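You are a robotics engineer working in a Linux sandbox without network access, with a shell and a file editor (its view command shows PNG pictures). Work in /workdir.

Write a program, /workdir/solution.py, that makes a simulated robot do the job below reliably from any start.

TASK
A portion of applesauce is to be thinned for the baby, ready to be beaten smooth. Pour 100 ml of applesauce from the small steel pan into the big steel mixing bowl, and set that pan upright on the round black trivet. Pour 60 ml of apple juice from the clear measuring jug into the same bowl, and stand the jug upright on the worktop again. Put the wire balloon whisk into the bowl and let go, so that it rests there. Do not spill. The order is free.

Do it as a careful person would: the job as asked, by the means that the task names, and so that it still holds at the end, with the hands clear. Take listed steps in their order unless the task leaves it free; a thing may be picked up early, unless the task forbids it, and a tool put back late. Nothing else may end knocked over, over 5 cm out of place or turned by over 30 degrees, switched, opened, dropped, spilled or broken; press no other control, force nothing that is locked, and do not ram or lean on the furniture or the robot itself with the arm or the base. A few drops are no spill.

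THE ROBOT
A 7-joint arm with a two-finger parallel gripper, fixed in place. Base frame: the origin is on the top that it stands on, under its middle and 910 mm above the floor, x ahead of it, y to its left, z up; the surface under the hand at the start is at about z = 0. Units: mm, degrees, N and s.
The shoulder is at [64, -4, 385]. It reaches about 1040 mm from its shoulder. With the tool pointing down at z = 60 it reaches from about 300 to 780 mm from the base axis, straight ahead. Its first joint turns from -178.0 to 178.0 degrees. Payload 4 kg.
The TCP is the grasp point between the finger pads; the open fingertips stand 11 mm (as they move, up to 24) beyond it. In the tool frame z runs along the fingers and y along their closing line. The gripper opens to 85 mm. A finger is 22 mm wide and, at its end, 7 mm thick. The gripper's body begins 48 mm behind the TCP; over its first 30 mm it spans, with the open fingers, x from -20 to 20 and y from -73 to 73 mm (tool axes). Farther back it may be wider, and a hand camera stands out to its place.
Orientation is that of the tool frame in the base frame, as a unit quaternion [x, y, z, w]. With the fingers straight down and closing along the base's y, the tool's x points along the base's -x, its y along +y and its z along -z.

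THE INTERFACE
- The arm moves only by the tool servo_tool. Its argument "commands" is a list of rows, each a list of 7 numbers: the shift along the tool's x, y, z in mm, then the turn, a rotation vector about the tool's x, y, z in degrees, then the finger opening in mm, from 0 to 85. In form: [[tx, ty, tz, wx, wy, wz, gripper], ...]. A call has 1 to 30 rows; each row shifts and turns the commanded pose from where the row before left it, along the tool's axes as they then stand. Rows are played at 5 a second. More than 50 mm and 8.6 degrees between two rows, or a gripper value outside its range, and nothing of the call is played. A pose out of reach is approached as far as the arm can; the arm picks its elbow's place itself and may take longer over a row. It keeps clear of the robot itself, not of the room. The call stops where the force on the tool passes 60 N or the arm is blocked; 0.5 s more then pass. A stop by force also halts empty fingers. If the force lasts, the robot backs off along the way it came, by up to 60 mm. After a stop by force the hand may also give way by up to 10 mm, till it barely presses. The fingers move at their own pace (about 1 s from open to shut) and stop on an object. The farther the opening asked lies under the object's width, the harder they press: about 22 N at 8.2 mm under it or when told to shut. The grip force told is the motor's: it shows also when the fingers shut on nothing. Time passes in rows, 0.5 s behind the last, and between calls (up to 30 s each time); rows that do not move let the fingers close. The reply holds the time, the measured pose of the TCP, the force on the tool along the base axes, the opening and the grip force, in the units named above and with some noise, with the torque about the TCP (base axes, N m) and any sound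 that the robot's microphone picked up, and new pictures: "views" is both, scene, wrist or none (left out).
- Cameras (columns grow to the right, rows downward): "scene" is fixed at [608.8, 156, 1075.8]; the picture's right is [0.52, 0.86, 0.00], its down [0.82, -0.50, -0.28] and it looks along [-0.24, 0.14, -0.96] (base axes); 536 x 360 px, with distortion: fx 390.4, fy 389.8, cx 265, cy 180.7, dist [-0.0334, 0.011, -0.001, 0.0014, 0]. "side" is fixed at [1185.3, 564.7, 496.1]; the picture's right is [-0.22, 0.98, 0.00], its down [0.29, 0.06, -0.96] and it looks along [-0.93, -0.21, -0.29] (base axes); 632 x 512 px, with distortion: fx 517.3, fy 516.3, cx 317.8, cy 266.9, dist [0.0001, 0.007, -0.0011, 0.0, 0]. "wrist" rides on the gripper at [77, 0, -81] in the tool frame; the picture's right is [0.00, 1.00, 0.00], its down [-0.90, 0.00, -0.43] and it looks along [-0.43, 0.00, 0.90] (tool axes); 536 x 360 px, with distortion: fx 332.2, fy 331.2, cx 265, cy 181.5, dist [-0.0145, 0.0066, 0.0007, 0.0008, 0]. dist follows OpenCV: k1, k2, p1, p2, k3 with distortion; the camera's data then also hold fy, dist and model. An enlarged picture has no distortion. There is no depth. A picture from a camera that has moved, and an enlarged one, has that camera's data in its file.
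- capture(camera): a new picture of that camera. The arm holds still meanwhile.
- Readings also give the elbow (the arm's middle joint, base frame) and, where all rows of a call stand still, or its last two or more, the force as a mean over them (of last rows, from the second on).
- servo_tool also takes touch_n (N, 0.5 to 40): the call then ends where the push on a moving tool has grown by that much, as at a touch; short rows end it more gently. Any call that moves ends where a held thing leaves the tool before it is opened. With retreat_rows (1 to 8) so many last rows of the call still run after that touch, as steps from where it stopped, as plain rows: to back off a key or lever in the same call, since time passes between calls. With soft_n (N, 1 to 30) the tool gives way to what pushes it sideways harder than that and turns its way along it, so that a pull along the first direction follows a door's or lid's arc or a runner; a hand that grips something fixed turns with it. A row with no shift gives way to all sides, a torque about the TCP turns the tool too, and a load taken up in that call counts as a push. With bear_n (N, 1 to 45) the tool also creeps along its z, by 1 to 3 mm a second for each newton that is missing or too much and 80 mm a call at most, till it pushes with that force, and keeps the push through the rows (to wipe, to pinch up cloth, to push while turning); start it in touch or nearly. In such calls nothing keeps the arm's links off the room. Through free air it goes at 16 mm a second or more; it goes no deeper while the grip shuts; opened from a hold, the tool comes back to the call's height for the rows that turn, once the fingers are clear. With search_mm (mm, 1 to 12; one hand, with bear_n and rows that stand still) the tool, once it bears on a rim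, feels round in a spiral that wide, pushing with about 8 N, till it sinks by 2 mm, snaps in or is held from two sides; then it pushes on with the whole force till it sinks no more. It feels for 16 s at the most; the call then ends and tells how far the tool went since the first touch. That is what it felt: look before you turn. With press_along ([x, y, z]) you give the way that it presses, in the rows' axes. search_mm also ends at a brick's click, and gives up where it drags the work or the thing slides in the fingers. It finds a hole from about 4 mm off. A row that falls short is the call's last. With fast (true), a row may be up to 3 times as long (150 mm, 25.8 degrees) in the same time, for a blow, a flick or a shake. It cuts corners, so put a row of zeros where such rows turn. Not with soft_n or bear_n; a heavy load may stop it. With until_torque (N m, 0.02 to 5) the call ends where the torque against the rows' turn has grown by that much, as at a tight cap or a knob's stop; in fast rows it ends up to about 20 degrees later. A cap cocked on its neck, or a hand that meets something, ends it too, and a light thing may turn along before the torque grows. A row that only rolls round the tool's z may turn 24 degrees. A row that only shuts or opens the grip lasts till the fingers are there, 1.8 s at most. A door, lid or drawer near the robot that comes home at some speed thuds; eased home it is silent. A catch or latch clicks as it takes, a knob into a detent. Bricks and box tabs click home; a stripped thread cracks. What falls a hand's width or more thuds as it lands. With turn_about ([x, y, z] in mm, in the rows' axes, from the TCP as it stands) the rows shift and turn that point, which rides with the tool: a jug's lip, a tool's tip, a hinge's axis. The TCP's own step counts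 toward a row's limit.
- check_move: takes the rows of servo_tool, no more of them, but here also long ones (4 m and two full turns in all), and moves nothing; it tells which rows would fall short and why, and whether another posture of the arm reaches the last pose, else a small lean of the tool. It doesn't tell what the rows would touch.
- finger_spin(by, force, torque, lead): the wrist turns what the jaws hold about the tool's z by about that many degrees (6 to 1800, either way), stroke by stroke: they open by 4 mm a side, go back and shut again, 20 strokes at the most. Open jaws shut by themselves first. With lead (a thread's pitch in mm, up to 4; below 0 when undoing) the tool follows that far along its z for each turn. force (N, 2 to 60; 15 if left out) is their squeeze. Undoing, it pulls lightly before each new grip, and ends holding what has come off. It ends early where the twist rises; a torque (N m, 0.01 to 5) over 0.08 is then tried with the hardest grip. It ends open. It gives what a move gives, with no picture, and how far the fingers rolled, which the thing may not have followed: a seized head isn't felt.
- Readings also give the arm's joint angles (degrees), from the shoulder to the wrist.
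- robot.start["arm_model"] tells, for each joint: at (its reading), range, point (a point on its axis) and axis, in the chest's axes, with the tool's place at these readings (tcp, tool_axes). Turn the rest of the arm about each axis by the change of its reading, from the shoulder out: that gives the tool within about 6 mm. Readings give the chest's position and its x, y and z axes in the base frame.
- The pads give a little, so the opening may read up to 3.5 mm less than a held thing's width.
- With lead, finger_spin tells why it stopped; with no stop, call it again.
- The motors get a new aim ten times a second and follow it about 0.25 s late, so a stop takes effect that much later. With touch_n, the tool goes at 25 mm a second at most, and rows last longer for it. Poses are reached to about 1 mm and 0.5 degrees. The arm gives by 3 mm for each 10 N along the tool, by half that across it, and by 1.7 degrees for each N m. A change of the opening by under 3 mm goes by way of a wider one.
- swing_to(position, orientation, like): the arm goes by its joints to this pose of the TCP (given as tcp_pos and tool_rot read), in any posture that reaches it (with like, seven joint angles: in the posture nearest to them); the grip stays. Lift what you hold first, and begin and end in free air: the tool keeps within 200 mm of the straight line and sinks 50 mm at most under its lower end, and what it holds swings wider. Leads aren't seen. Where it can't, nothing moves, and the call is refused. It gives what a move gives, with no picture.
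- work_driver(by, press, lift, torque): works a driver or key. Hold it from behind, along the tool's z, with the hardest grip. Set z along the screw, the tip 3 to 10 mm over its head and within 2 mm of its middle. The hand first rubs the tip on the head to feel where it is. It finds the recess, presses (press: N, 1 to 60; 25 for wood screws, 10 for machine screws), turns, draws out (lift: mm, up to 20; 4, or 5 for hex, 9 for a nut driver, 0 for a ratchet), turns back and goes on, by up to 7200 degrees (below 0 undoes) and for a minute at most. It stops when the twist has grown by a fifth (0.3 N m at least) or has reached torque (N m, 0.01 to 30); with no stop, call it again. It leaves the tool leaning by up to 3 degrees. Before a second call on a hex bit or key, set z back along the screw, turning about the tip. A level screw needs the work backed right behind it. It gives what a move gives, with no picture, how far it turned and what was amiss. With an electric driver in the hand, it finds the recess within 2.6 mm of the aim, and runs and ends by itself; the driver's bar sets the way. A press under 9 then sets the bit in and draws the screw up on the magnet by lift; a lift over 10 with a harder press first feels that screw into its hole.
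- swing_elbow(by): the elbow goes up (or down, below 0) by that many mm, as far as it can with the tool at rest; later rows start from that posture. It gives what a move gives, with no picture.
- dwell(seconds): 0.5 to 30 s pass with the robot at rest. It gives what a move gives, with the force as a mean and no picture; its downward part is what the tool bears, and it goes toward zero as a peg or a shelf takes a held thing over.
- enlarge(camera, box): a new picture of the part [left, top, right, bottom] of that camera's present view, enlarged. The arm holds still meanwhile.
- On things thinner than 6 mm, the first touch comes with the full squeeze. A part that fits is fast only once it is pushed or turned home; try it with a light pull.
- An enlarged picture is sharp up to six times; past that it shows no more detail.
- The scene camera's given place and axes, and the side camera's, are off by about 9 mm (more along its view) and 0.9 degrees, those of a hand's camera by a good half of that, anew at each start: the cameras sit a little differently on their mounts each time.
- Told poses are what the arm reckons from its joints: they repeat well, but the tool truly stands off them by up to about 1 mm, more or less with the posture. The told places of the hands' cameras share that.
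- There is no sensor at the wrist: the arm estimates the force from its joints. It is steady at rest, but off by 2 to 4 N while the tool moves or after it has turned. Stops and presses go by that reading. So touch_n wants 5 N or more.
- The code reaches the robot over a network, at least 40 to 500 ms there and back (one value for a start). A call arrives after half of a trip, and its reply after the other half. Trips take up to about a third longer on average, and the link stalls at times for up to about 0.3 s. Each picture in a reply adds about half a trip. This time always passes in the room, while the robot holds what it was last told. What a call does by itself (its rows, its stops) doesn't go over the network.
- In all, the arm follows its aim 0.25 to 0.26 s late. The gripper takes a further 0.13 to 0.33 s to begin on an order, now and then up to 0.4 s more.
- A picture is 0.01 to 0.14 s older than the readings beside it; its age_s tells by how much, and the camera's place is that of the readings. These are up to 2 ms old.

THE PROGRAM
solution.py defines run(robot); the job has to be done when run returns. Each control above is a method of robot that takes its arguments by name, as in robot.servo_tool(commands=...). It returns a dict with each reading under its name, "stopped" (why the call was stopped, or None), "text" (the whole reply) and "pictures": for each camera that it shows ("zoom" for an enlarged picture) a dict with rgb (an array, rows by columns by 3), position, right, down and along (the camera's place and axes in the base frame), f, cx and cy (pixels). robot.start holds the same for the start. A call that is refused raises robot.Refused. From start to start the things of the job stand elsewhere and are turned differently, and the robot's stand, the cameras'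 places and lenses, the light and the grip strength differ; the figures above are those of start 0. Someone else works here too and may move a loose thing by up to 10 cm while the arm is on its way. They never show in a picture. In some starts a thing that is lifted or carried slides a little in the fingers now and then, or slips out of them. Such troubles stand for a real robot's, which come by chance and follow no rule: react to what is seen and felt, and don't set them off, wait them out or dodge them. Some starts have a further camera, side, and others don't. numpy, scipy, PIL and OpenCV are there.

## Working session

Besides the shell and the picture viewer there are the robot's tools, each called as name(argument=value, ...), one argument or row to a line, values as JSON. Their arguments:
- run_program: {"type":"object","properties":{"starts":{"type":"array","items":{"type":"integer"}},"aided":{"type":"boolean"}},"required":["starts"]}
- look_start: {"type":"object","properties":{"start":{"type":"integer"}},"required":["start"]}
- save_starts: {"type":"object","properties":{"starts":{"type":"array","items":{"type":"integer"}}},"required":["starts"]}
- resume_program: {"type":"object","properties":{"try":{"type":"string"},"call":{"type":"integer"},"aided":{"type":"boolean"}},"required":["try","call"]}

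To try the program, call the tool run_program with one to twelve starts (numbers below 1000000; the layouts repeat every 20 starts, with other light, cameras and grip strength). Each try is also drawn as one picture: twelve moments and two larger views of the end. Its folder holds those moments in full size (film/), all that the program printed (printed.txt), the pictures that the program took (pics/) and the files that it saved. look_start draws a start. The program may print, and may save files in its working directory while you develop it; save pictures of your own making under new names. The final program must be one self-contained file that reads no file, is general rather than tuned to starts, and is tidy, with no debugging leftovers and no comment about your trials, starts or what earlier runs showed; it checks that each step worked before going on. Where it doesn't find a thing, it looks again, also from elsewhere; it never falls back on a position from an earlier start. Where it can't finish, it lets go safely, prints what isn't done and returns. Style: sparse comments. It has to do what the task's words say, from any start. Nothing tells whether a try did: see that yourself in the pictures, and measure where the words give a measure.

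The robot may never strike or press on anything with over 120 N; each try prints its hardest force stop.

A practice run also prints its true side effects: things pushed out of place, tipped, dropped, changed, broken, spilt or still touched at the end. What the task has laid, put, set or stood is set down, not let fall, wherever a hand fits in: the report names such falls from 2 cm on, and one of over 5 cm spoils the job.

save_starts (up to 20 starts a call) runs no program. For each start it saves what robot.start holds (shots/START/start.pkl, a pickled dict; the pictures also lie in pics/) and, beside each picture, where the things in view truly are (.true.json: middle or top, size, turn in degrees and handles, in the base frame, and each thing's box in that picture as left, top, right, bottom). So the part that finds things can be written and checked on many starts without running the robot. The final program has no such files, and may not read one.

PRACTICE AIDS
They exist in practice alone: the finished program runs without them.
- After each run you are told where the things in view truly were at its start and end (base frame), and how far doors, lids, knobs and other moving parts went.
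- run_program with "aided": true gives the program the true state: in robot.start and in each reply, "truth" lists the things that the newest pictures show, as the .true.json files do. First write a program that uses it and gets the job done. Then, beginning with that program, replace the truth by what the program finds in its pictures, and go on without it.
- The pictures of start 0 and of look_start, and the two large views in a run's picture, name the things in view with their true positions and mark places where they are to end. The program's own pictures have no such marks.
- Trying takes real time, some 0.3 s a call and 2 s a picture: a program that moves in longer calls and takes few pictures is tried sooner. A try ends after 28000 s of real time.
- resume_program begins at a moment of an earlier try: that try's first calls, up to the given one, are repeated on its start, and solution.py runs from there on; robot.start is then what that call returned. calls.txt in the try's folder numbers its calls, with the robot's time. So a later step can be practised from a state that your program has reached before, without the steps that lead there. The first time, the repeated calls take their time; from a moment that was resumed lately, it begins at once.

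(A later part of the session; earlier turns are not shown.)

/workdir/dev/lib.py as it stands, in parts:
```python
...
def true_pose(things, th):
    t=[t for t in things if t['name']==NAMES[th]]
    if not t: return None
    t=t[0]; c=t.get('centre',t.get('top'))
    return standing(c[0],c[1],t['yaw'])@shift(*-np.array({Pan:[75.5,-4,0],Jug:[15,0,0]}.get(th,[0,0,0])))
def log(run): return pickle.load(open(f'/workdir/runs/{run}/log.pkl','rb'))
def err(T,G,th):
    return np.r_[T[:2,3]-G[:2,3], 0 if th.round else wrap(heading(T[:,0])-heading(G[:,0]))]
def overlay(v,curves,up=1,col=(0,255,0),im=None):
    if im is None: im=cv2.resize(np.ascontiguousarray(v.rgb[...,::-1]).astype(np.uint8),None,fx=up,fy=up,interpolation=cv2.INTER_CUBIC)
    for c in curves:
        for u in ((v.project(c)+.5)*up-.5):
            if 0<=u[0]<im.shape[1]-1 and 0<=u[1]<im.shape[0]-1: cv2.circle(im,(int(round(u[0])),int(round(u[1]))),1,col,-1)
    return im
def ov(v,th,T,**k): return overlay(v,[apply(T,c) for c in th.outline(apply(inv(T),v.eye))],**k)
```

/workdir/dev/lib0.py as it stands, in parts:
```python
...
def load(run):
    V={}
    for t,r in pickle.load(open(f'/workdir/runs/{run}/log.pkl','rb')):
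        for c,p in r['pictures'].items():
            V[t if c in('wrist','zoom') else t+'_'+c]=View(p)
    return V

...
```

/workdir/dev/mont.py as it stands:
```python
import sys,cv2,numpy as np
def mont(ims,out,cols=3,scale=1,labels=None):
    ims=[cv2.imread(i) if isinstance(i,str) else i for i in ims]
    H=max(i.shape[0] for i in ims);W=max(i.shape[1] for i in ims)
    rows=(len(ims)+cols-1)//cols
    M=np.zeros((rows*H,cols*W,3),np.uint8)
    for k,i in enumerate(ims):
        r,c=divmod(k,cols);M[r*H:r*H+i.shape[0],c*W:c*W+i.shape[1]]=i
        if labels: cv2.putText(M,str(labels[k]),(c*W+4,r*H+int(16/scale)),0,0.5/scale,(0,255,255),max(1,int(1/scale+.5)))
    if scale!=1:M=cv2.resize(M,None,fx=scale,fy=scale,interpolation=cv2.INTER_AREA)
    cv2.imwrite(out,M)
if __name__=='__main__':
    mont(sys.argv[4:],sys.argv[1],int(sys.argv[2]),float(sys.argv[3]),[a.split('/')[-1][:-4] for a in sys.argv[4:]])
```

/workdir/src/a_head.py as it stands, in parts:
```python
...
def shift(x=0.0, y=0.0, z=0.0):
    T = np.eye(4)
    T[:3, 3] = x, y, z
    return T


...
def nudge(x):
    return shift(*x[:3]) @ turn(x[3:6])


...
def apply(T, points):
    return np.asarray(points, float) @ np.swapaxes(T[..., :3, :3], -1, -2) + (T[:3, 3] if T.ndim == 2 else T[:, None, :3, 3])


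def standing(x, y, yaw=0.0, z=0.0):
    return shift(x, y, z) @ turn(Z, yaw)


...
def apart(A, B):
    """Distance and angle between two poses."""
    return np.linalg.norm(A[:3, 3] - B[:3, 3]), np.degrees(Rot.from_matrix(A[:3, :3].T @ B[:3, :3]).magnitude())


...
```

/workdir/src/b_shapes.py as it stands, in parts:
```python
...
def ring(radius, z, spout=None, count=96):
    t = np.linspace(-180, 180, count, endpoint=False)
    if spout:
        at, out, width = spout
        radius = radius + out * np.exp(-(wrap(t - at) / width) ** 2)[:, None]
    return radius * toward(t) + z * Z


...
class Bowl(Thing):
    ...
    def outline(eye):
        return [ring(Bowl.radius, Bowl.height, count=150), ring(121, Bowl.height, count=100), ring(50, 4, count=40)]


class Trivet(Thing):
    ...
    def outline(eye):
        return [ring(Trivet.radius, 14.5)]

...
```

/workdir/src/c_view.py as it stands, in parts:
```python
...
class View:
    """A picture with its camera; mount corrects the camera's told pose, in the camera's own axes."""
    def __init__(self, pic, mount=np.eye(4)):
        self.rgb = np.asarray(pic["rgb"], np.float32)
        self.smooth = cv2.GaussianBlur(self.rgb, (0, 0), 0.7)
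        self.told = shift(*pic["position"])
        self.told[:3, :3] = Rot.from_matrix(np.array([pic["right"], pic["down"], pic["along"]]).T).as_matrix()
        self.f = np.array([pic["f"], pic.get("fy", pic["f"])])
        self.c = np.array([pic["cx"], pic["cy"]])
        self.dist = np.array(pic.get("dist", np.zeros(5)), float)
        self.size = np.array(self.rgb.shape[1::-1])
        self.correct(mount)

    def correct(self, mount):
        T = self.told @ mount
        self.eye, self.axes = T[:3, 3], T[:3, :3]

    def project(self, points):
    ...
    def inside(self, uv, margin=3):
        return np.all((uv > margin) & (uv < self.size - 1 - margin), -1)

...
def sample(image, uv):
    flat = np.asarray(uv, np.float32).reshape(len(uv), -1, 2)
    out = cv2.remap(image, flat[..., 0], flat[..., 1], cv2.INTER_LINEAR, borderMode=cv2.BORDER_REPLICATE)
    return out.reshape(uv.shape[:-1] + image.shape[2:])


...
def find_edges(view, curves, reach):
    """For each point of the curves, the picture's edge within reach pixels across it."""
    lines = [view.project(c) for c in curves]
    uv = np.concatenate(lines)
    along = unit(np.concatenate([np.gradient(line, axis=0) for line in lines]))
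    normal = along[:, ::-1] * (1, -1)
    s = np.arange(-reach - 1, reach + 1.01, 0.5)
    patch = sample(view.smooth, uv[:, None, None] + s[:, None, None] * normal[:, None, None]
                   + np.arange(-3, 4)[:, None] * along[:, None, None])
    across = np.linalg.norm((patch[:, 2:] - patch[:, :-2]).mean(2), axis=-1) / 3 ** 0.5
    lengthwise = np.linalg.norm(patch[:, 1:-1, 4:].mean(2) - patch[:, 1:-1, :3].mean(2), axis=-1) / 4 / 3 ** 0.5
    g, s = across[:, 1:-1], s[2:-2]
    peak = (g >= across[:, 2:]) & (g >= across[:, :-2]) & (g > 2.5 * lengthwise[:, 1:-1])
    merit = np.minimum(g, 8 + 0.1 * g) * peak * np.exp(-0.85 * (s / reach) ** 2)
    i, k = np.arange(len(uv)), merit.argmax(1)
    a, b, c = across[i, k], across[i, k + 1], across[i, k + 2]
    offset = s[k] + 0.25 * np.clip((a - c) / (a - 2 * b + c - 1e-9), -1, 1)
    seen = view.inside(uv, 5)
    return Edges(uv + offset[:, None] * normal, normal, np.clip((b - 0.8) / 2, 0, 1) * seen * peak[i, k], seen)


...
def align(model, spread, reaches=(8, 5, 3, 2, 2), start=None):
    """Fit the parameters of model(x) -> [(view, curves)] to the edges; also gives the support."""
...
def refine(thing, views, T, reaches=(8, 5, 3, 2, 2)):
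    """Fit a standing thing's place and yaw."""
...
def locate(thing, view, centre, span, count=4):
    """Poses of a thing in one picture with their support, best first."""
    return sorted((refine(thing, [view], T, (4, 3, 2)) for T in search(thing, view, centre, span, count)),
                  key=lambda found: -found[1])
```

```bash
cd /workdir/dev; cat > t4.py <<'E'
from lib import *
M={}
ims=[]
for s in [1,24,9,11,33,16,3,5,7,8,15,19]:
    L=dict(log(f'008_start{s}')); tr=L['bowl']['truth']+L['triv']['truth']+L['pan']['truth']; t=time.time()
    V=[View(L[k]['pictures']['wrist']) for k in ['start','bowl','pan','whisk','triv','jug','jugb']]
    G=[true_pose(tr,th) for th in (Bowl,Trivet,Pan)]
    pairs=[]
    for v in V:
        for i,th in enumerate((Bowl,Trivet,Pan)):
            c=th.outline(apply(inv(G[i]),v.eye))
            if v.inside(v.project(apply(G[i],c[0]))).mean()>0.2: pairs.append((v,i,c))
    def model(x):
        m=nudge(x)
        for v in V: v.correct(m)
        T=[G[0]@shift(*x[6:8]),G[1]@shift(*x[8:10]),G[2]@standing(*x[10:13])]
        cs=[[ring(129.6+x[13],124.7+x[14],count=150),ring(121+x[15],124.7+x[16],count=100)],[ring(90.5+x[17],14.5+x[18])]]
        return [(v,[apply(T[i],k) for k in (c if i==2 else cs[i])]) for v,i,c in pairs]
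    x,sup=align(model,[5,5,5,.6,.6,.6]+[2]*7+[.01]*6,(12,8,5,3))
    x,sup=align(model,[5,5,5,.6,.6,.6]+[5]*7+[1]*6,(3,2,2,2),start=x)
    print(s,x[:6],x[6:13],x[13:],round(sup,2),round(time.time()-t,1)); M[s]=x[:6]
    if s in (7,24,5):
        for k in (1,3,4): ims.append(overlay(V[k],sum([c for v,c in model(x) if v is V[k]],[]),up=1.2))
pickle.dump(M,open('mounts.pkl','wb'));mont(ims,'../tmp/a.png',3)
E
python3 t4.py
```

```text
1 [-0.19  2.09 10.24  0.31 -0.45  0.02] [ 0.75 -0.54 -0.14 -1.01 -0.15  0.28 -0.29] [ 0.12 -0.07  2.23 -3.82  0.23 -0.87] 0.69 2.8
24 [-3.59  5.91 -4.3   0.24  0.02 -0.19] [-0.56  0.85 -0.54  0.42 -1.73  0.06  0.01] [ 0.03  1.63  1.99 -2.39 -0.41  2.29] 0.65 4.0
9 [-4.71  2.4  -2.8   0.1   0.29 -0.54] [-2.52  0.52 -1.14 -0.53  2.26 -2.01  0.04] [-0.04 -1.41  2.45 -5.56 -0.26 -0.15] 0.77 1.8
11 [-3.76 -0.    1.16 -0.03  0.33  0.08] [-0.44  0.9  -1.6   0.82  0.25 -0.94  0.61] [ 0.14 -0.02  2.11 -3.06  0.22 -0.01] 0.75 2.0
33 [-2.85 -3.62 -0.79 -0.05  0.87 -0.94] [-0.97  0.75 -2.05  0.66 -0.96  0.89  1.33] [-2.26 -8.39  6.35 -8.47 -0.02  0.  ] 0.66 2.5
16 [ 2.01 -1.58 -5.76 -0.36 -0.05  0.11] [ 0.31 -0.3  -0.74 -0.27  1.76 -0.94  0.63] [ 0.02 -1.37  2.18 -3.82 -0.06  0.38] 0.74 2.0
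3 [ 3.97  0.02 -0.46 -0.17  0.39  0.08] [-2.87 -2.41  0.28 -0.17  0.11 -0.31 -0.23] [-3.06 -3.26  5.54 -3.23 -0.12  0.37] 0.66 2.2
5 [-7.48  1.7  -2.05  0.08 -0.   -0.37] [ 0.11 -0.21 -0.75  0.06 -1.13 -1.04  0.1 ] [-0.07 -0.12  1.97 -2.9   0.04 -0.32] 0.77 1.8
7 [  3.06 -13.13   8.92  -0.45   0.45  -0.51] [ 3.43 -5.43 -0.1  -0.59  2.55 -1.01  0.36] [-4.52  2.26  4.1   2.26 -0.15 -0.01] 0.61 2.4
8 [-2.62 -3.45  5.54 -0.73  0.12 -0.25] [ 0.66 -0.06 -1.23 -0.08  1.56 -1.29  0.65] [-0.26 -1.21  1.92 -4.07  0.48 -3.17] 0.79 1.3
15 [0.14 1.31 4.89 0.59 0.24 0.12] [-0.22  1.99 -0.36  1.83 -0.34  1.38  0.35] [ 0.06  1.89  2.15 -2.21 -0.33  2.31] 0.65 1.7
19 [-1.05  1.44 -3.07  0.59 -0.21  0.01] [-0.37  0.3  -0.25  0.01 -0.59  0.7  -0.08] [-0.25 -1.01  2.09 -2.83  0.04  0.53] 0.72 2.3
```

View /workdir/tmp/a.png

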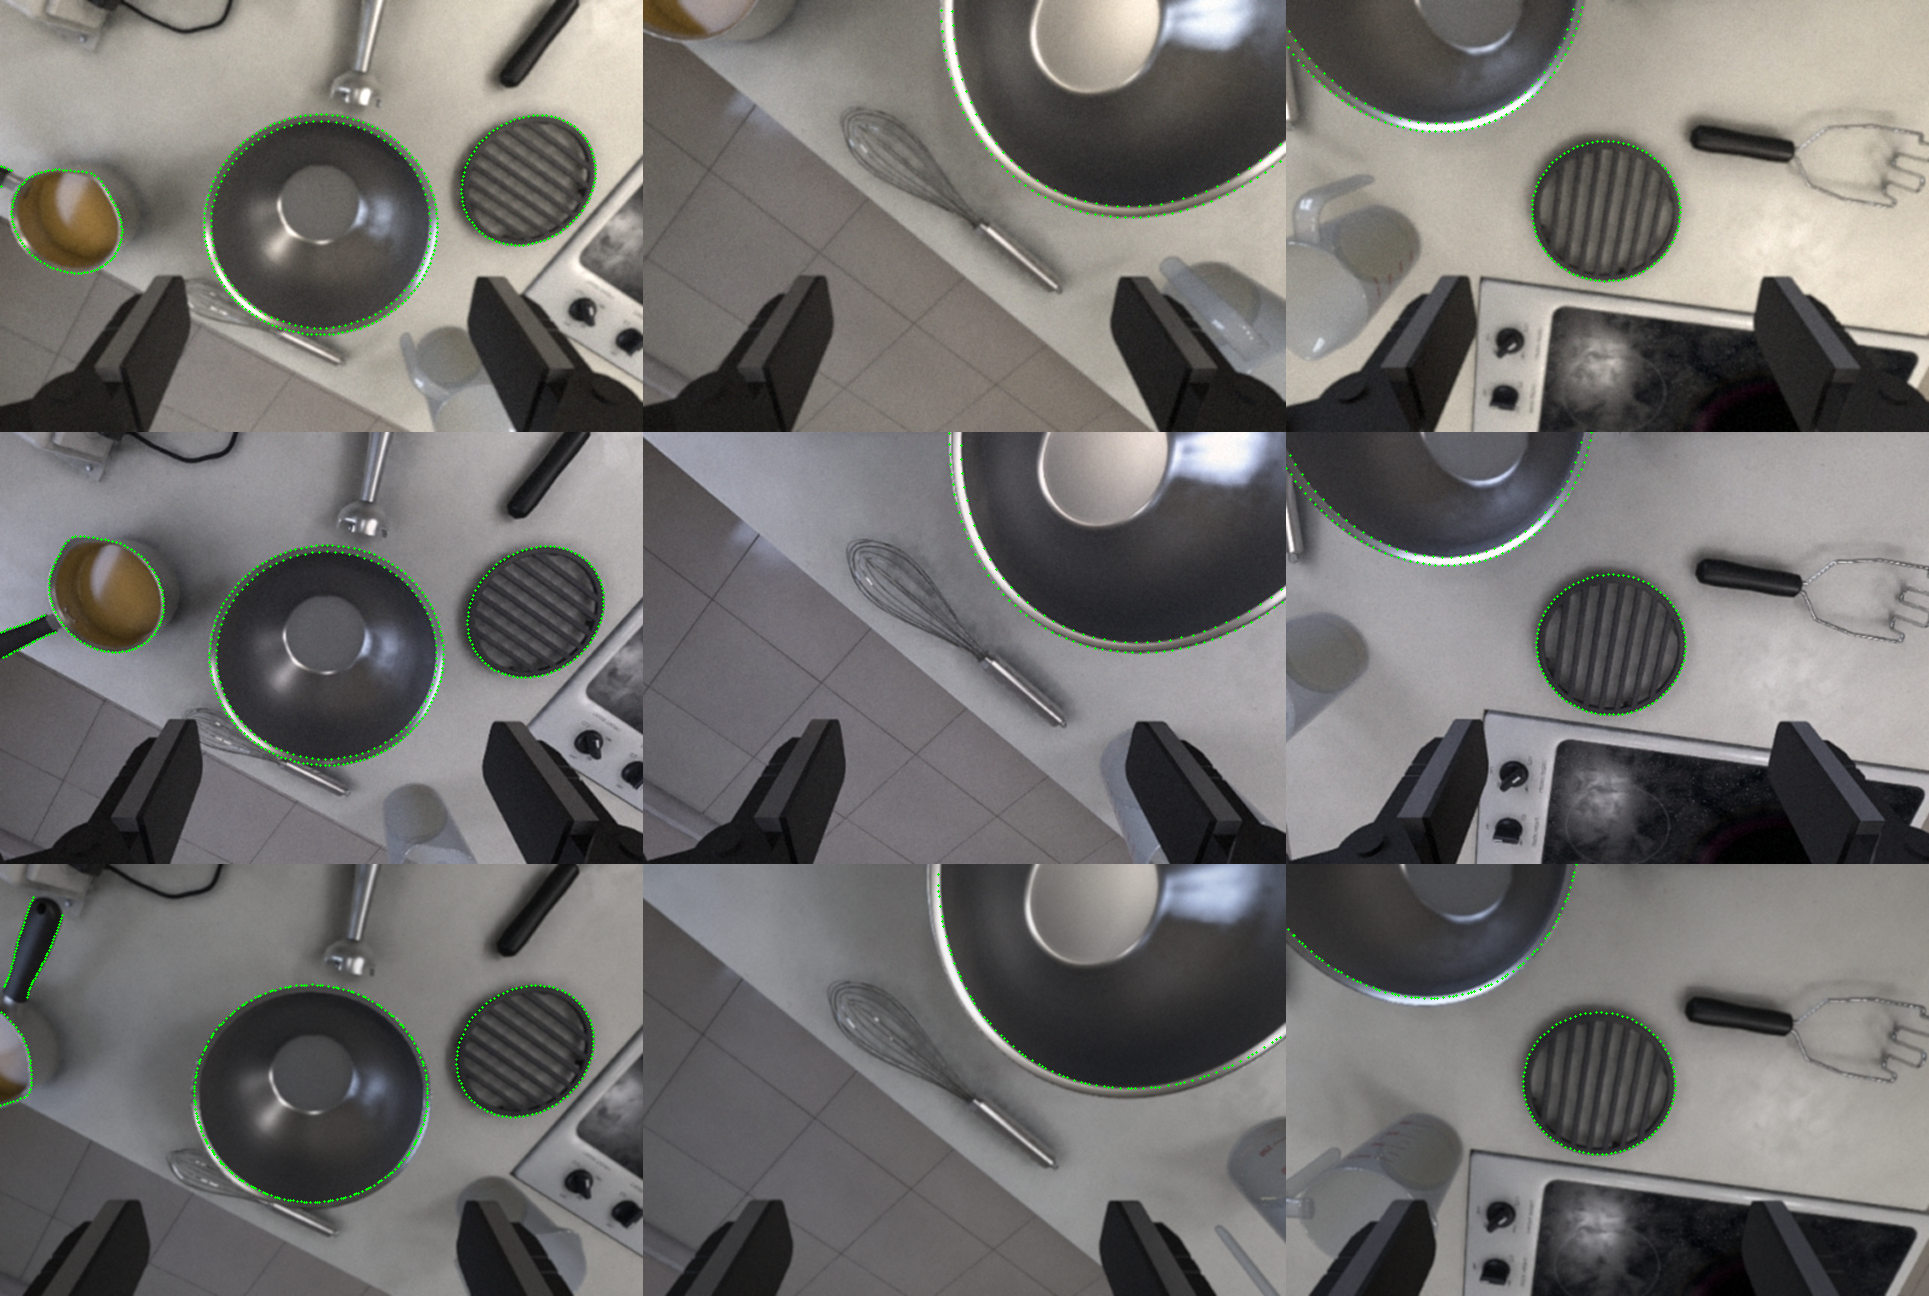

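```bash
cd /workdir/dev; cat > t5.py <<'E'
from lib import *
M=pickle.load(open('mounts.pkl','rb'))
def fingers(gap,p=np.zeros(5),grow=0):
    tip,hw,yi,th=11+p[0]+grow,11+p[1]+grow,gap/2+p[2]-grow,7+p[3]+2*grow
    out=[]
    for s in (1,-1):
        c=np.array([(hw,s*(yi+th),tip-12),(hw,s*(yi+th),tip),(hw,s*yi,tip),(-hw,s*yi,tip),(-hw,s*(yi+p[4]),tip-34)])
        out+=[np.linspace(a,b,n+2)[1:-1] for a,b,n in zip(c,c[1:],(6,6,14,18))]
    return out
ims=[];M2={}
P=np.zeros(5)
for s in [1,24,9,11,33,16,3,5,7,8,15,19]:
    L=dict(log(f'008_start{s}')); tr=L['bowl']['truth']+L['triv']['truth']+L['pan']['truth']; t=time.time()
    K=['start','bowl','pan','whisk','triv','jug','jugb']
    V=[View(L[k]['pictures']['wrist']) for k in K]
    H=[shift(*L[k]['tcp_pos']) for k in K]
    for h,k in zip(H,K): h[:3,:3]=Rot.from_quat(L[k]['tool_rot']).as_matrix()
    cam=[inv(h)@v.told for h,v in zip(H,V)]
    if s==1: print(np.array([c[:3,3] for c in cam]), [apart(c,cam[0])[1].round(2) for c in cam], L['bowl']['tool_rot'], L['bowl']['pictures']['wrist']['right'], L['bowl']['pictures']['wrist']['position'])
    C=shift(*np.mean([c[:3,3] for c in cam],0)); C[:3,:3]=Rot.from_matrix([c[:3,:3] for c in cam]).mean().as_matrix()
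    H=[v.told@inv(C) for v in V]
    bright=np.log(np.max([v.smooth.mean(2) for v in V[1:]],0)+10)
    g=np.stack(np.meshgrid(*[np.arange(-18,18.1,1.5)]*3),-1).reshape(-1,1,3)
    a,b=[sample(bright,V[1].project(apply(H[1],np.concatenate(fingers(85,P,k)))-g@V[1].axes.T)) for k in (1.5,-1.5)]
    m0=g[(a-b).mean(1).argmax(),0]
    G=[true_pose(tr,th) for th in (Bowl,Trivet,Pan)]
    pairs=[]
    for v in V:
        for i,th in enumerate((Bowl,Trivet,Pan)):
            c=th.outline(apply(inv(G[i]),v.eye))
            if i and v.inside(v.project(apply(G[i],c[0]))).mean()>0.2: pairs.append((v,i,c))
    def model(x):
        m=nudge(x)
        for v in V: v.correct(m)
        T=[None,G[1]@shift(*x[6:8],x[11]),G[2]@standing(*x[8:11],x[11])]
        return [(v,[apply(T[i],k) for k in c]) for v,i,c in pairs]+[(V[k],[apply(H[k],c) for c in fingers(85,x[12:])]) for k in (1,2,4)]
    x,sup=align(model,[5,5,5,.6,.6,.6]+[2]*5+[1]+[1]*5,(8,5,3,2,2),start=np.r_[m0,np.zeros(14)])
    print(s,m0,x[:6],x[6:12],x[12:],round(sup,2),np.mean([L[k]['finger_gap'] for k in K]).round(1)); M2[s]=x[:6]
    if s in (7,24,5): ims.append(overlay(V[4],sum([c for v,c in model(x) if v is V[4]],[]),up=2.5)[520:])
pickle.dump(M2,open('mounts.pkl','wb'));mont(ims,'../tmp/a.png',1)
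E
python3 t5.py
```

```text
[[ 77.5   -0.22 -82.1 ]
 [ 77.74   0.44 -82.18]
 [ 77.78  -0.54 -82.08]
 [ 77.66   0.26 -82.69]
 [ 77.45   0.84 -82.22]
 [ 77.36   0.24 -82.6 ]
 [ 76.95   0.75 -82.17]] [np.float64(0.0), np.float64(0.16), np.float64(0.07), np.float64(0.11), np.float64(0.1), np.float64(0.09), np.float64(0.2)] [-0.278, 0.959, -0.015, -0.062] [-0.53  0.85  0.  ] [179.1 306.8 538.7]
1 [-1.5  1.5  9. ] [-0.83  1.72 10.73  0.3  -0.34  0.02] [ 0.48 -1.23 -0.64 -0.19  0.03  0.14] [ 0.39 -1.24  0.29  1.57 -0.11] 0.84 85.2
24 [-3.   3.  -1.5] [-3.45  6.63 -3.83  0.39 -0.01 -0.17] [-0.83  0.3  -1.49 -0.34  0.08  0.03] [-4.2  -1.47 -0.94  1.   -0.07] 0.77 85.2
9 [-6. -3. -3.] [-7.34 -1.61 -2.61 -0.29  0.38 -0.31] [-1.11  0.99  0.18 -1.29 -0.16 -1.07] [-2.55 -1.61 -1.09  1.11 -0.08] 0.88 85.2
11 [-3.  -1.5  1.5] [-3.91 -0.95  3.66  0.    0.31  0.12] [-1.29  0.98  0.23 -1.64  0.57 -2.33] [-0.34 -1.52 -0.72  1.15 -0.16] 0.88 85.3
33 [  4.5 -10.5  -1.5] [ 2.68 -7.22 -1.9  -0.13  0.38 -0.79] [ 1.24 -0.68  0.3  -2.19  0.93  0.87] [-3.07 -1.6  -0.54  1.14 -0.29] 0.81 85.1
16 [ 1.5 -1.5 -4.5] [ 1.29 -2.31 -5.95 -0.45  0.    0.1 ] [-1.05 -0.19  1.61 -0.65  0.65 -0.08] [ 0.23 -1.19  0.49  1.29 -0.02] 0.92 85.1
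3 [ 3.  -1.5  0. ] [ 2.43  0.65 -0.07 -0.06  0.49  0.14] [ 0.21  0.2   0.61 -0.82 -0.28 -0.55] [-2.73 -1.52 -0.62  1.16 -0.18] 0.85 85.3
5 [-7.5  0.  -1.5] [-7.95  1.31  0.06  0.11  0.03 -0.35] [-0.93  0.17 -0.89 -1.16  0.08 -2.57] [-0.27 -1.37 -0.49  1.04  0.  ] 0.92 85.1
7 [  4.5 -10.5   7.5] [ 2.7  -7.54  8.63  0.19  0.5  -0.27] [-0.56 -0.64 -1.12  0.3  -0.3   0.15] [-2.77 -1.96 -0.76  1.38 -0.91] 0.82 85.3
8 [-3.  -3.   4.5] [-2.93 -3.32  5.24 -0.69  0.2  -0.25] [ 0.11 -0.31  1.73 -1.51  0.69 -0.12] [ 0.31 -1.33 -0.    1.42 -0.03] 0.92 85.1
15 [ 1.5 -3.   6. ] [0.51 0.3  5.71 0.51 0.23 0.04] [-1.13  1.37 -0.45  0.83  0.42 -0.43] [-3.51 -1.67 -0.81  1.26 -0.29] 0.74 85.1
19 [-3.  -3.  -1.5] [-1.97  0.21 -2.01  0.51 -0.19  0.12] [-0.4   0.74  0.04  0.24 -0.13 -1.03] [-1.35 -1.45 -0.55  1.21 -0.09] 0.9 85.3
```

View /workdir/tmp/a.png

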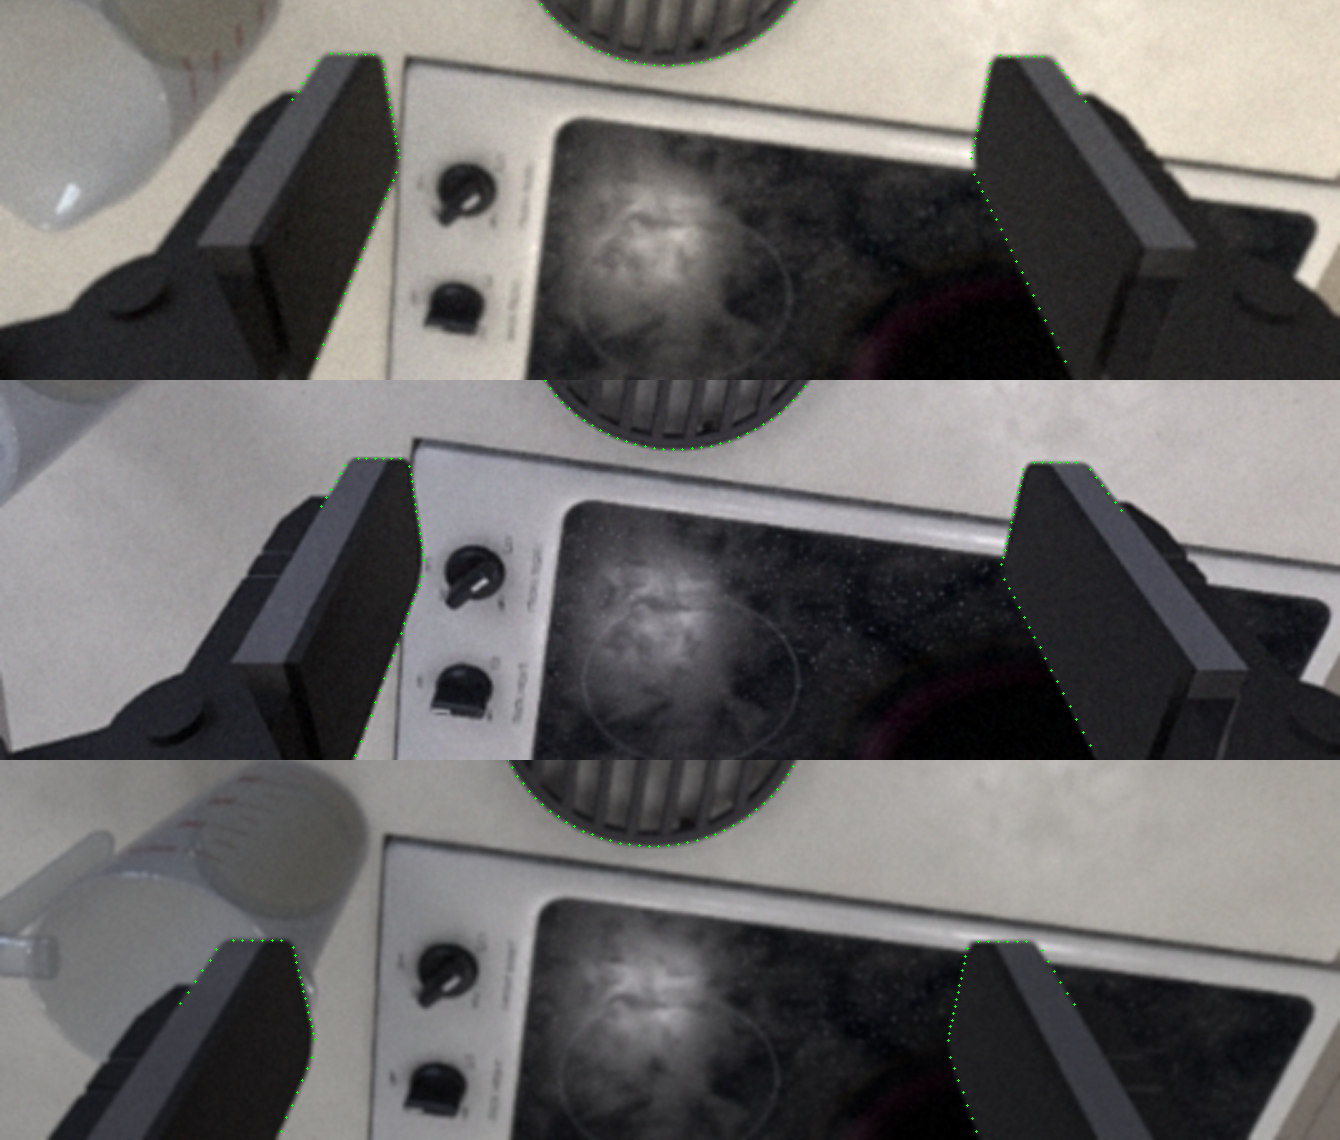

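```bash
cd /workdir/dev; python3 - <<'E'
from lib import *
np.set_printoptions(precision=5)
for s in (1,24):
  L=dict(log(f'008_start{s}'))
  for k in ['pan','whisk','jug','jugb']:
    a=L[k]['pictures']['wrist'];b=L[k+'z']['pictures']['zoom']
    print(k,a['position'],b['position']-a['position'],a['along'],a.get('age_s'),b.get('age_s'),apart(View(a).told,View(b).told), L[k]['tcp_pos'],L[k+'z'].get('tcp_pos'), L[k]['time'],L[k+'z'].get('time'))
print(L['panz'].keys(), b.keys())
E
sed -e 's/\[1\]+\[1\]\*5/[1]+[1,1,.001,1,1]/' t5.py > t6.py; python3 t6.py | tail -12
sed -i -e 's/^    H=\[shift/    for v in V: v.smooth=cv2.GaussianBlur((v.rgb\/128)**2.2*100,(0,0),.7)\n    H=[shift/' t6.py;  python3 t6.py | tail -12
```

```text
pan [358.9  14.1 442.9] [0.4 0.4 0. ] [ 0.1723  0.0077 -0.9851] 0.023 0.018 (np.float64(0.5656854249492624), np.float64(0.06156140065588589)) [411.8, 17.2, 343.0] None 4.6 None
whisk [396.1 303.1 379.7] [-0.1 -0.3 -0.1] [ 0.2769  0.2504 -0.9277] 0.016 0.027 (np.float64(0.33166247903554685), np.float64(0.06972355092630224)) [450.0, 351.5, 292.4] None 7.4 None
jug [221.7 514.9 380.8] [ 0.1 -0.1  0.1] [ 0.4666  0.438  -0.7684] 0.03 0.021 (np.float64(0.17320508075689428), np.float64(0.053613080307428826)) [291.5, 580.0, 320.0] None 12.6 None
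jugb [399.1 393.8 341.4] [-0.2  0.1  0. ] [ 0.0214  0.7414 -0.6707] 0.042 0.02 (np.float64(0.2236067977500044), np.float64(0.03931073987321091)) [403.1, 496.2, 294.8] None 15.2 None
pan [407.4  39.4 442.6] [-0.3  0.4  0.2] [ 0.168   0.0226 -0.9855] 0.099 0.104 (np.float64(0.5385164807134197), np.float64(0.05565565498372921)) [459.0, 45.3, 342.5] None 5.0 None
whisk [406.3 322.5 378.9] [0.  0.1 0. ] [ 0.2708  0.2592 -0.9271] 0.1 0.094 (np.float64(0.10000000000002274), np.float64(0.06513282919382268)) [458.3, 371.2, 292.4] None 8.2 None
jug [220.4 503.3 379.9] [ 0.  -0.2  0. ] [ 0.4679  0.4358 -0.7688] 0.08 0.104 (np.float64(0.19999999999998863), np.float64(0.06473476274471097)) [289.8, 567.0, 319.0] None 13.9 None
jugb [398.8 381.3 340.8] [-0.4  0.4  0.1] [ 0.0256  0.7427 -0.6691] 0.097 0.091 (np.float64(0.5744562646538048), np.float64(0.08745931231416038)) [402.3, 483.0, 294.1] None 16.7 None
dict_keys(['stopped', 'text', '1.28 times; it has an f, cx and cy of its own', 'truth', 'pictures']) dict_keys(['position', 'right', 'down', 'along', 'f', 'cx', 'cy', 'age_s', 'rgb'])
1 [-1.5  1.5  9. ] [-0.82  2.22 10.93  0.36 -0.34  0.03] [ 0.42 -1.21 -0.58 -0.25  0.03 -0.05] [-0.13 -1.31  0.    1.54 -0.11] 0.85 85.2
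24 [-3.   3.  -1.5] [-3.45  4.28 -3.51  0.17 -0.03 -0.13] [-0.42  0.54 -1.1  -0.99 -0.04 -0.13] [-1.03 -1.25 -0.    1.17 -0.  ] 0.77 85.2
9 [-6. -3. -3.] [-7.31 -4.07 -3.24 -0.54  0.32 -0.21] [-0.71  1.63 -0.38 -0.4  -0.29 -0.59] [ 0.01 -1.34 -0.    1.25 -0.01] 0.87 85.2
11 [-3.  -1.5  1.5] [-3.91 -2.01  2.26 -0.16  0.29  0.14] [-1.11  1.16  0.29 -1.87  0.54 -0.99] [ 0.18 -1.35 -0.    1.3  -0.09] 0.88 85.3
33 [  4.5 -10.5  -1.5] [ 2.73 -8.75 -1.51 -0.27  0.37 -0.78] [ 1.38 -0.71  0.56 -2.36  0.87  0.44] [-1.14 -1.5  -0.    1.21 -0.37] 0.82 85.1
16 [ 1.5 -1.5 -4.5] [ 1.21 -1.46 -5.2  -0.33  0.03  0.09] [-1.14 -0.39  1.54 -0.84  0.67 -0.7 ] [-0.39 -1.3   0.    1.2  -0.03] 0.92 85.1
3 [ 3.  -1.5  0. ] [ 2.51 -1.    0.28 -0.21  0.48  0.15] [ 0.39  0.23  0.44 -1.11 -0.31 -1.12] [-0.56 -1.39 -0.    1.27 -0.18] 0.85 85.3
5 [-7.5  0.  -1.5] [-8.    0.53 -0.72  0.01  0.02 -0.34] [-0.8   0.33 -0.96 -1.37  0.06 -1.81] [ 0.31 -1.26 -0.    1.1   0.  ] 0.93 85.1
7 [  4.5 -10.5   7.5] [ 2.8  -9.38  9.03  0.01  0.48 -0.28] [-0.49 -0.56 -0.77  0.4  -0.28 -0.63] [-0.43 -1.99 -0.    1.54 -1.67] 0.82 85.3
8 [-3.  -3.   4.5] [-2.93 -3.33  5.25 -0.7   0.2  -0.25] [ 0.1  -0.31  1.73 -1.5   0.69 -0.14] [ 0.33 -1.33  0.    1.42 -0.03] 0.92 85.1
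15 [ 1.5 -3.   6. ] [ 0.52 -2.06  6.65  0.3   0.23  0.06] [-0.91  1.42 -0.3   0.14  0.35 -1.29] [-0.27 -1.49 -0.    1.42 -0.23] 0.74 85.1
19 [-3.  -3.  -1.5] [-1.95 -1.04 -2.14  0.38 -0.21  0.14] [-0.19  0.84  0.11 -0.05 -0.15 -1.1 ] [ 0.13 -1.34 -0.    1.29 -0.11] 0.91 85.3
1 [-1.5  1.5  9. ] [-0.92  2.14 11.05  0.36 -0.3   0.  ] [ 0.58 -1.39 -0.26  0.14 -0.03  0.42] [ 0.11 -1.25  0.    1.51 -0.08] 0.82 85.2
24 [-3.   3.  -1.5] [-3.38  3.83 -3.03  0.14 -0.06 -0.1 ] [-0.35  0.89 -0.83 -1.4  -0.    0.51] [-0.09 -1.17 -0.    1.31 -0.01] 0.73 85.2
9 [-6. -3. -3.] [-7.25 -4.4  -3.07 -0.58  0.29 -0.21] [-0.76  1.98 -0.57 -0.42 -0.19 -0.34] [ 0.54 -1.3  -0.    1.28 -0.  ] 0.85 85.2
11 [-3.  -1.5  1.5] [-3.9  -2.09  2.12 -0.17  0.28  0.13] [-1.    1.24  0.34 -1.92  0.46 -0.32] [ 0.28 -1.31 -0.    1.35 -0.08] 0.86 85.3
33 [  4.5 -10.5  -1.5] [ 2.75 -9.23 -0.98 -0.33  0.35 -0.8 ] [ 1.24 -0.4   0.69 -2.36  0.84  0.18] [-0.41 -1.42 -0.    1.24 -0.32] 0.8 85.1
16 [ 1.5 -1.5 -4.5] [ 1.28 -1.57 -5.24 -0.36 -0.    0.11] [-1.11 -0.1   1.59 -0.69  0.65 -0.29] [-0.23 -1.3   0.    1.28 -0.06] 0.87 85.1
3 [ 3.  -1.5  0. ] [ 2.61 -1.15  0.19 -0.21  0.44  0.18] [ 0.67  0.5   0.25 -1.35 -0.36 -0.08] [-0.3  -1.27 -0.    1.32 -0.06] 0.84 85.3
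5 [-7.5  0.  -1.5] [-7.93  0.55 -1.07  0.   -0.01 -0.32] [-0.64  0.59 -0.93 -1.51  0.   -0.84] [ 0.2  -1.24 -0.    1.21 -0.  ] 0.92 85.1
7 [  4.5 -10.5   7.5] [ 3.14 -9.62  9.22  0.02  0.35 -0.18] [-0.22  0.21  0.23  0.68 -0.26 -0.3 ] [ 0.04 -1.85 -0.    1.55 -1.52] 0.78 85.3
8 [-1.5 -1.5  4.5] [-2.82 -3.2   5.02 -0.67  0.16 -0.21] [ 0.3  -0.04  1.74 -1.23  0.67  0.35] [ 0.2  -1.3  -0.    1.42 -0.05] 0.91 85.1
15 [ 1.5 -3.   6. ] [ 0.59 -2.2   6.58  0.29  0.2   0.07] [-0.71  1.68 -0.05 -0.43  0.51 -0.3 ] [-0.01 -1.38 -0.    1.49 -0.16] 0.72 85.1
19 [-3.  -3.  -1.5] [-1.91 -0.96 -2.41  0.39 -0.23  0.14] [-0.02  1.01  0.21 -0.21 -0.1  -0.44] [-0.   -1.33 -0.    1.33 -0.13] 0.91 85.3
```

```bash
cd /workdir/src; python3 - <<'E'
s=open('c_view.py').read()
s=s.replace('''        self.told = shift(''','''        self.linear = cv2.GaussianBlur((self.rgb / 255) ** 2.2, (0, 0), 0.7)
        self.told = shift(''')
s=s.replace('''    patch = sample(view.smooth, uv[:, None, None] + s[:, None, None] * normal[:, None, None]
                   + np.arange(-3, 4)[:, None] * along[:, None, None])
''','''    patch = sample(view.linear, uv[:, None, None] + s[:, None, None] * normal[:, None, None]
                   + np.arange(-3, 4)[:, None] * along[:, None, None])
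    patch *= 116 / (patch.mean((1, 2, 3), keepdims=True) + 0.005) ** 0.55  # place edges in linear light, weigh in grey levels
''')
open('c_view.py','w').write(s)
s=open('b_shapes.py').read()
s=s.replace("ring(121, Bowl.height, count=100)","ring(123.1, 121.7, count=100)")
open('b_shapes.py','w').write(s)
E
cd ../dev; cat > t3.py <<'E'
from lib import *
M=pickle.load(open('mounts.pkl','rb')); ims=[]
for s in [1,24,9,11,33,16,3,5,7,8,15,19]:
    L=dict(log(f'008_start{s}')); tr=L['start']['truth']; out=[]; t=time.time()
    for tag,th in [('bowl',Bowl),('pan',Pan),('whisk',Whisk),('jug',Jug),('jugb',Jug)]:
        v=View(L[tag]['pictures']['wrist'],nudge(M[s])); G=true_pose(L[tag]['truth'],th); f=locate(th,v,G[:2,3]+[40,30],170,3)
        ok=[i for i,(T,s_) in enumerate(f) if np.hypot(*err(T,G,th)[:2])<25]
        out.append(f"{tag} "+(f"#{ok[0]} {f[ok[0]][1]:.2f} {err(f[ok[0]][0],G,th).round(1)}" if ok else 'MISS')+f" /{max([s_ for i,(T,s_) in enumerate(f) if i not in ok]+[0]):.2f}")
        if tag in('whisk','jug','jugb') and s in (24,7,9):
            z=View(L[tag+'z']['pictures']['zoom'],nudge(M[s])); ims.append(ov(z,th,refine(th,[z],f[0][0])[0],up=1.25))
    print(s,' | '.join(out),f'{time.time()-t:.1f}s')
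mont(ims,'../tmp/a.png',3)
E
python3 t3.py
```

```text
1 bowl #0 0.86 [-1.2 -0.4  0. ] /0.15 | pan #0 0.95 [-0.3  0.5 -0.3] /0.26 | whisk #0 0.72 [ 2.1  0.3 -2. ] /0.58 | jug #0 0.79 [-1.1 -1.8 -0.9] /0.24 | jugb #0 0.78 [-1.2 -2.7  0.1] /0.14 8.7s
24 bowl #0 0.86 [ 0.3 -0.7  0. ] /0.19 | pan #0 0.94 [-1.3  0.9  0. ] /0.00 | whisk #0 0.54 [-4.8  3.5  3.4] /0.53 | jug #0 0.72 [-0.1  0.2 -0.8] /0.21 | jugb #0 0.76 [0.3 0.3 0.4] /0.23 8.9s
9 bowl #0 0.85 [ 0.3 -0.9  0. ] /0.13 | pan #0 0.95 [ 0.3 -0.8 -0.1] /0.32 | whisk #0 0.59 [-4.5  3.2  4.2] /0.42 | jug #0 0.81 [0.3 0.2 0.4] /0.17 | jugb #0 0.76 [ 1.3 -0.3 -1.1] /0.12 8.5s
11 bowl #0 0.87 [ 0.5 -0.7  0. ] /0.17 | pan #0 0.96 [-1.6 -1.5  0.6] /0.00 | whisk #0 0.63 [ 2.8  1.1 -2.4] /0.47 | jug #0 0.76 [-0.7 -1.2 -0. ] /0.20 | jugb #0 0.69 [ 0.9 -1.7  6.7] /0.14 9.0s
33 bowl #0 0.85 [-0.6 -0.9  0. ] /0.18 | pan #0 0.95 [-1.7  1.1  0.7] /0.00 | whisk #0 0.60 [-7.3  0.7  4. ] /0.22 | jug #0 0.78 [-0.9 -1.6 -0.3] /0.25 | jugb #0 0.75 [-0.8 -1.6  0.6] /0.20 8.7s
16 bowl #0 0.86 [-0.2 -0.3  0. ] /0.16 | pan #0 0.98 [-0.8  0.2  0.5] /0.00 | whisk #0 0.77 [ 3.7 -0.4 -2. ] /0.41 | jug #0 0.67 [-0.5 -0.9 -1. ] /0.21 | jugb #0 0.77 [-1.2 -0.2  0.2] /0.14 9.0s
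3 bowl #0 0.84 [ 0.1 -1.3  0. ] /0.15 | pan #0 0.98 [-0.3 -1.7 -0.4] /0.00 | whisk #0 0.66 [ 3.9 -1.4 -2. ] /0.56 | jug #0 0.70 [ 0.  -1.4  0.8] /0.28 | jugb #0 0.79 [ 0.3 -1.8  1.5] /0.16 8.6s
5 bowl #0 0.86 [-0.1 -0.8  0. ] /0.19 | pan #0 0.99 [-1.6 -1.2  0.2] /0.00 | whisk #0 0.59 [-7.1  0.4  5.8] /0.46 | jug #0 0.62 [-0.2 -0.8 -0. ] /0.21 | jugb #0 0.83 [ 0.7 -0.8  0.7] /0.17 8.6s
7 bowl #0 0.83 [-0.5 -1.1  0. ] /0.13 | pan #0 0.92 [-2.4  0.4  0. ] /0.00 | whisk #0 0.62 [-7.5  3.3  5. ] /0.34 | jug #0 0.56 [-0.5 -1.9 -1.4] /0.14 | jugb #0 0.76 [ 0.2 -0.5  0.9] /0.17 10.3s
8 bowl #0 0.86 [-0.4 -0.6  0. ] /0.18 | pan #0 0.96 [0.4 0.1 0.2] /0.00 | whisk #0 0.68 [ 3.4 -0.4 -2.3] /0.34 | jug #0 0.68 [-0.5 -0.6 -0.1] /0.16 | jugb #0 0.68 [ 0.4 -1.  -2.6] /0.17 8.3s
15 bowl #0 0.86 [ 1.2 -0.2  0. ] /0.19 | pan #0 0.93 [-0.6 -0.1  0.5] /0.00 | whisk #0 0.72 [ 6.1  2.2 -2.8] /0.27 | jug #0 0.68 [0.5 0.4 2.8] /0.15 | jugb #0 0.70 [ 0.6 -0.8 -1.1] /0.13 10.3s
19 bowl #0 0.87 [ 0.5 -0.7  0. ] /0.18 | pan #0 0.98 [-0.2 -0.6 -0.1] /0.00 | whisk #0 0.71 [ 5.8  0.1 -2. ] /0.49 | jug #0 0.75 [-0.2 -0.8  2.1] /0.23 | jugb #0 0.78 [ 0.5 -0.7 -1.1] /0.17 10.3s
```

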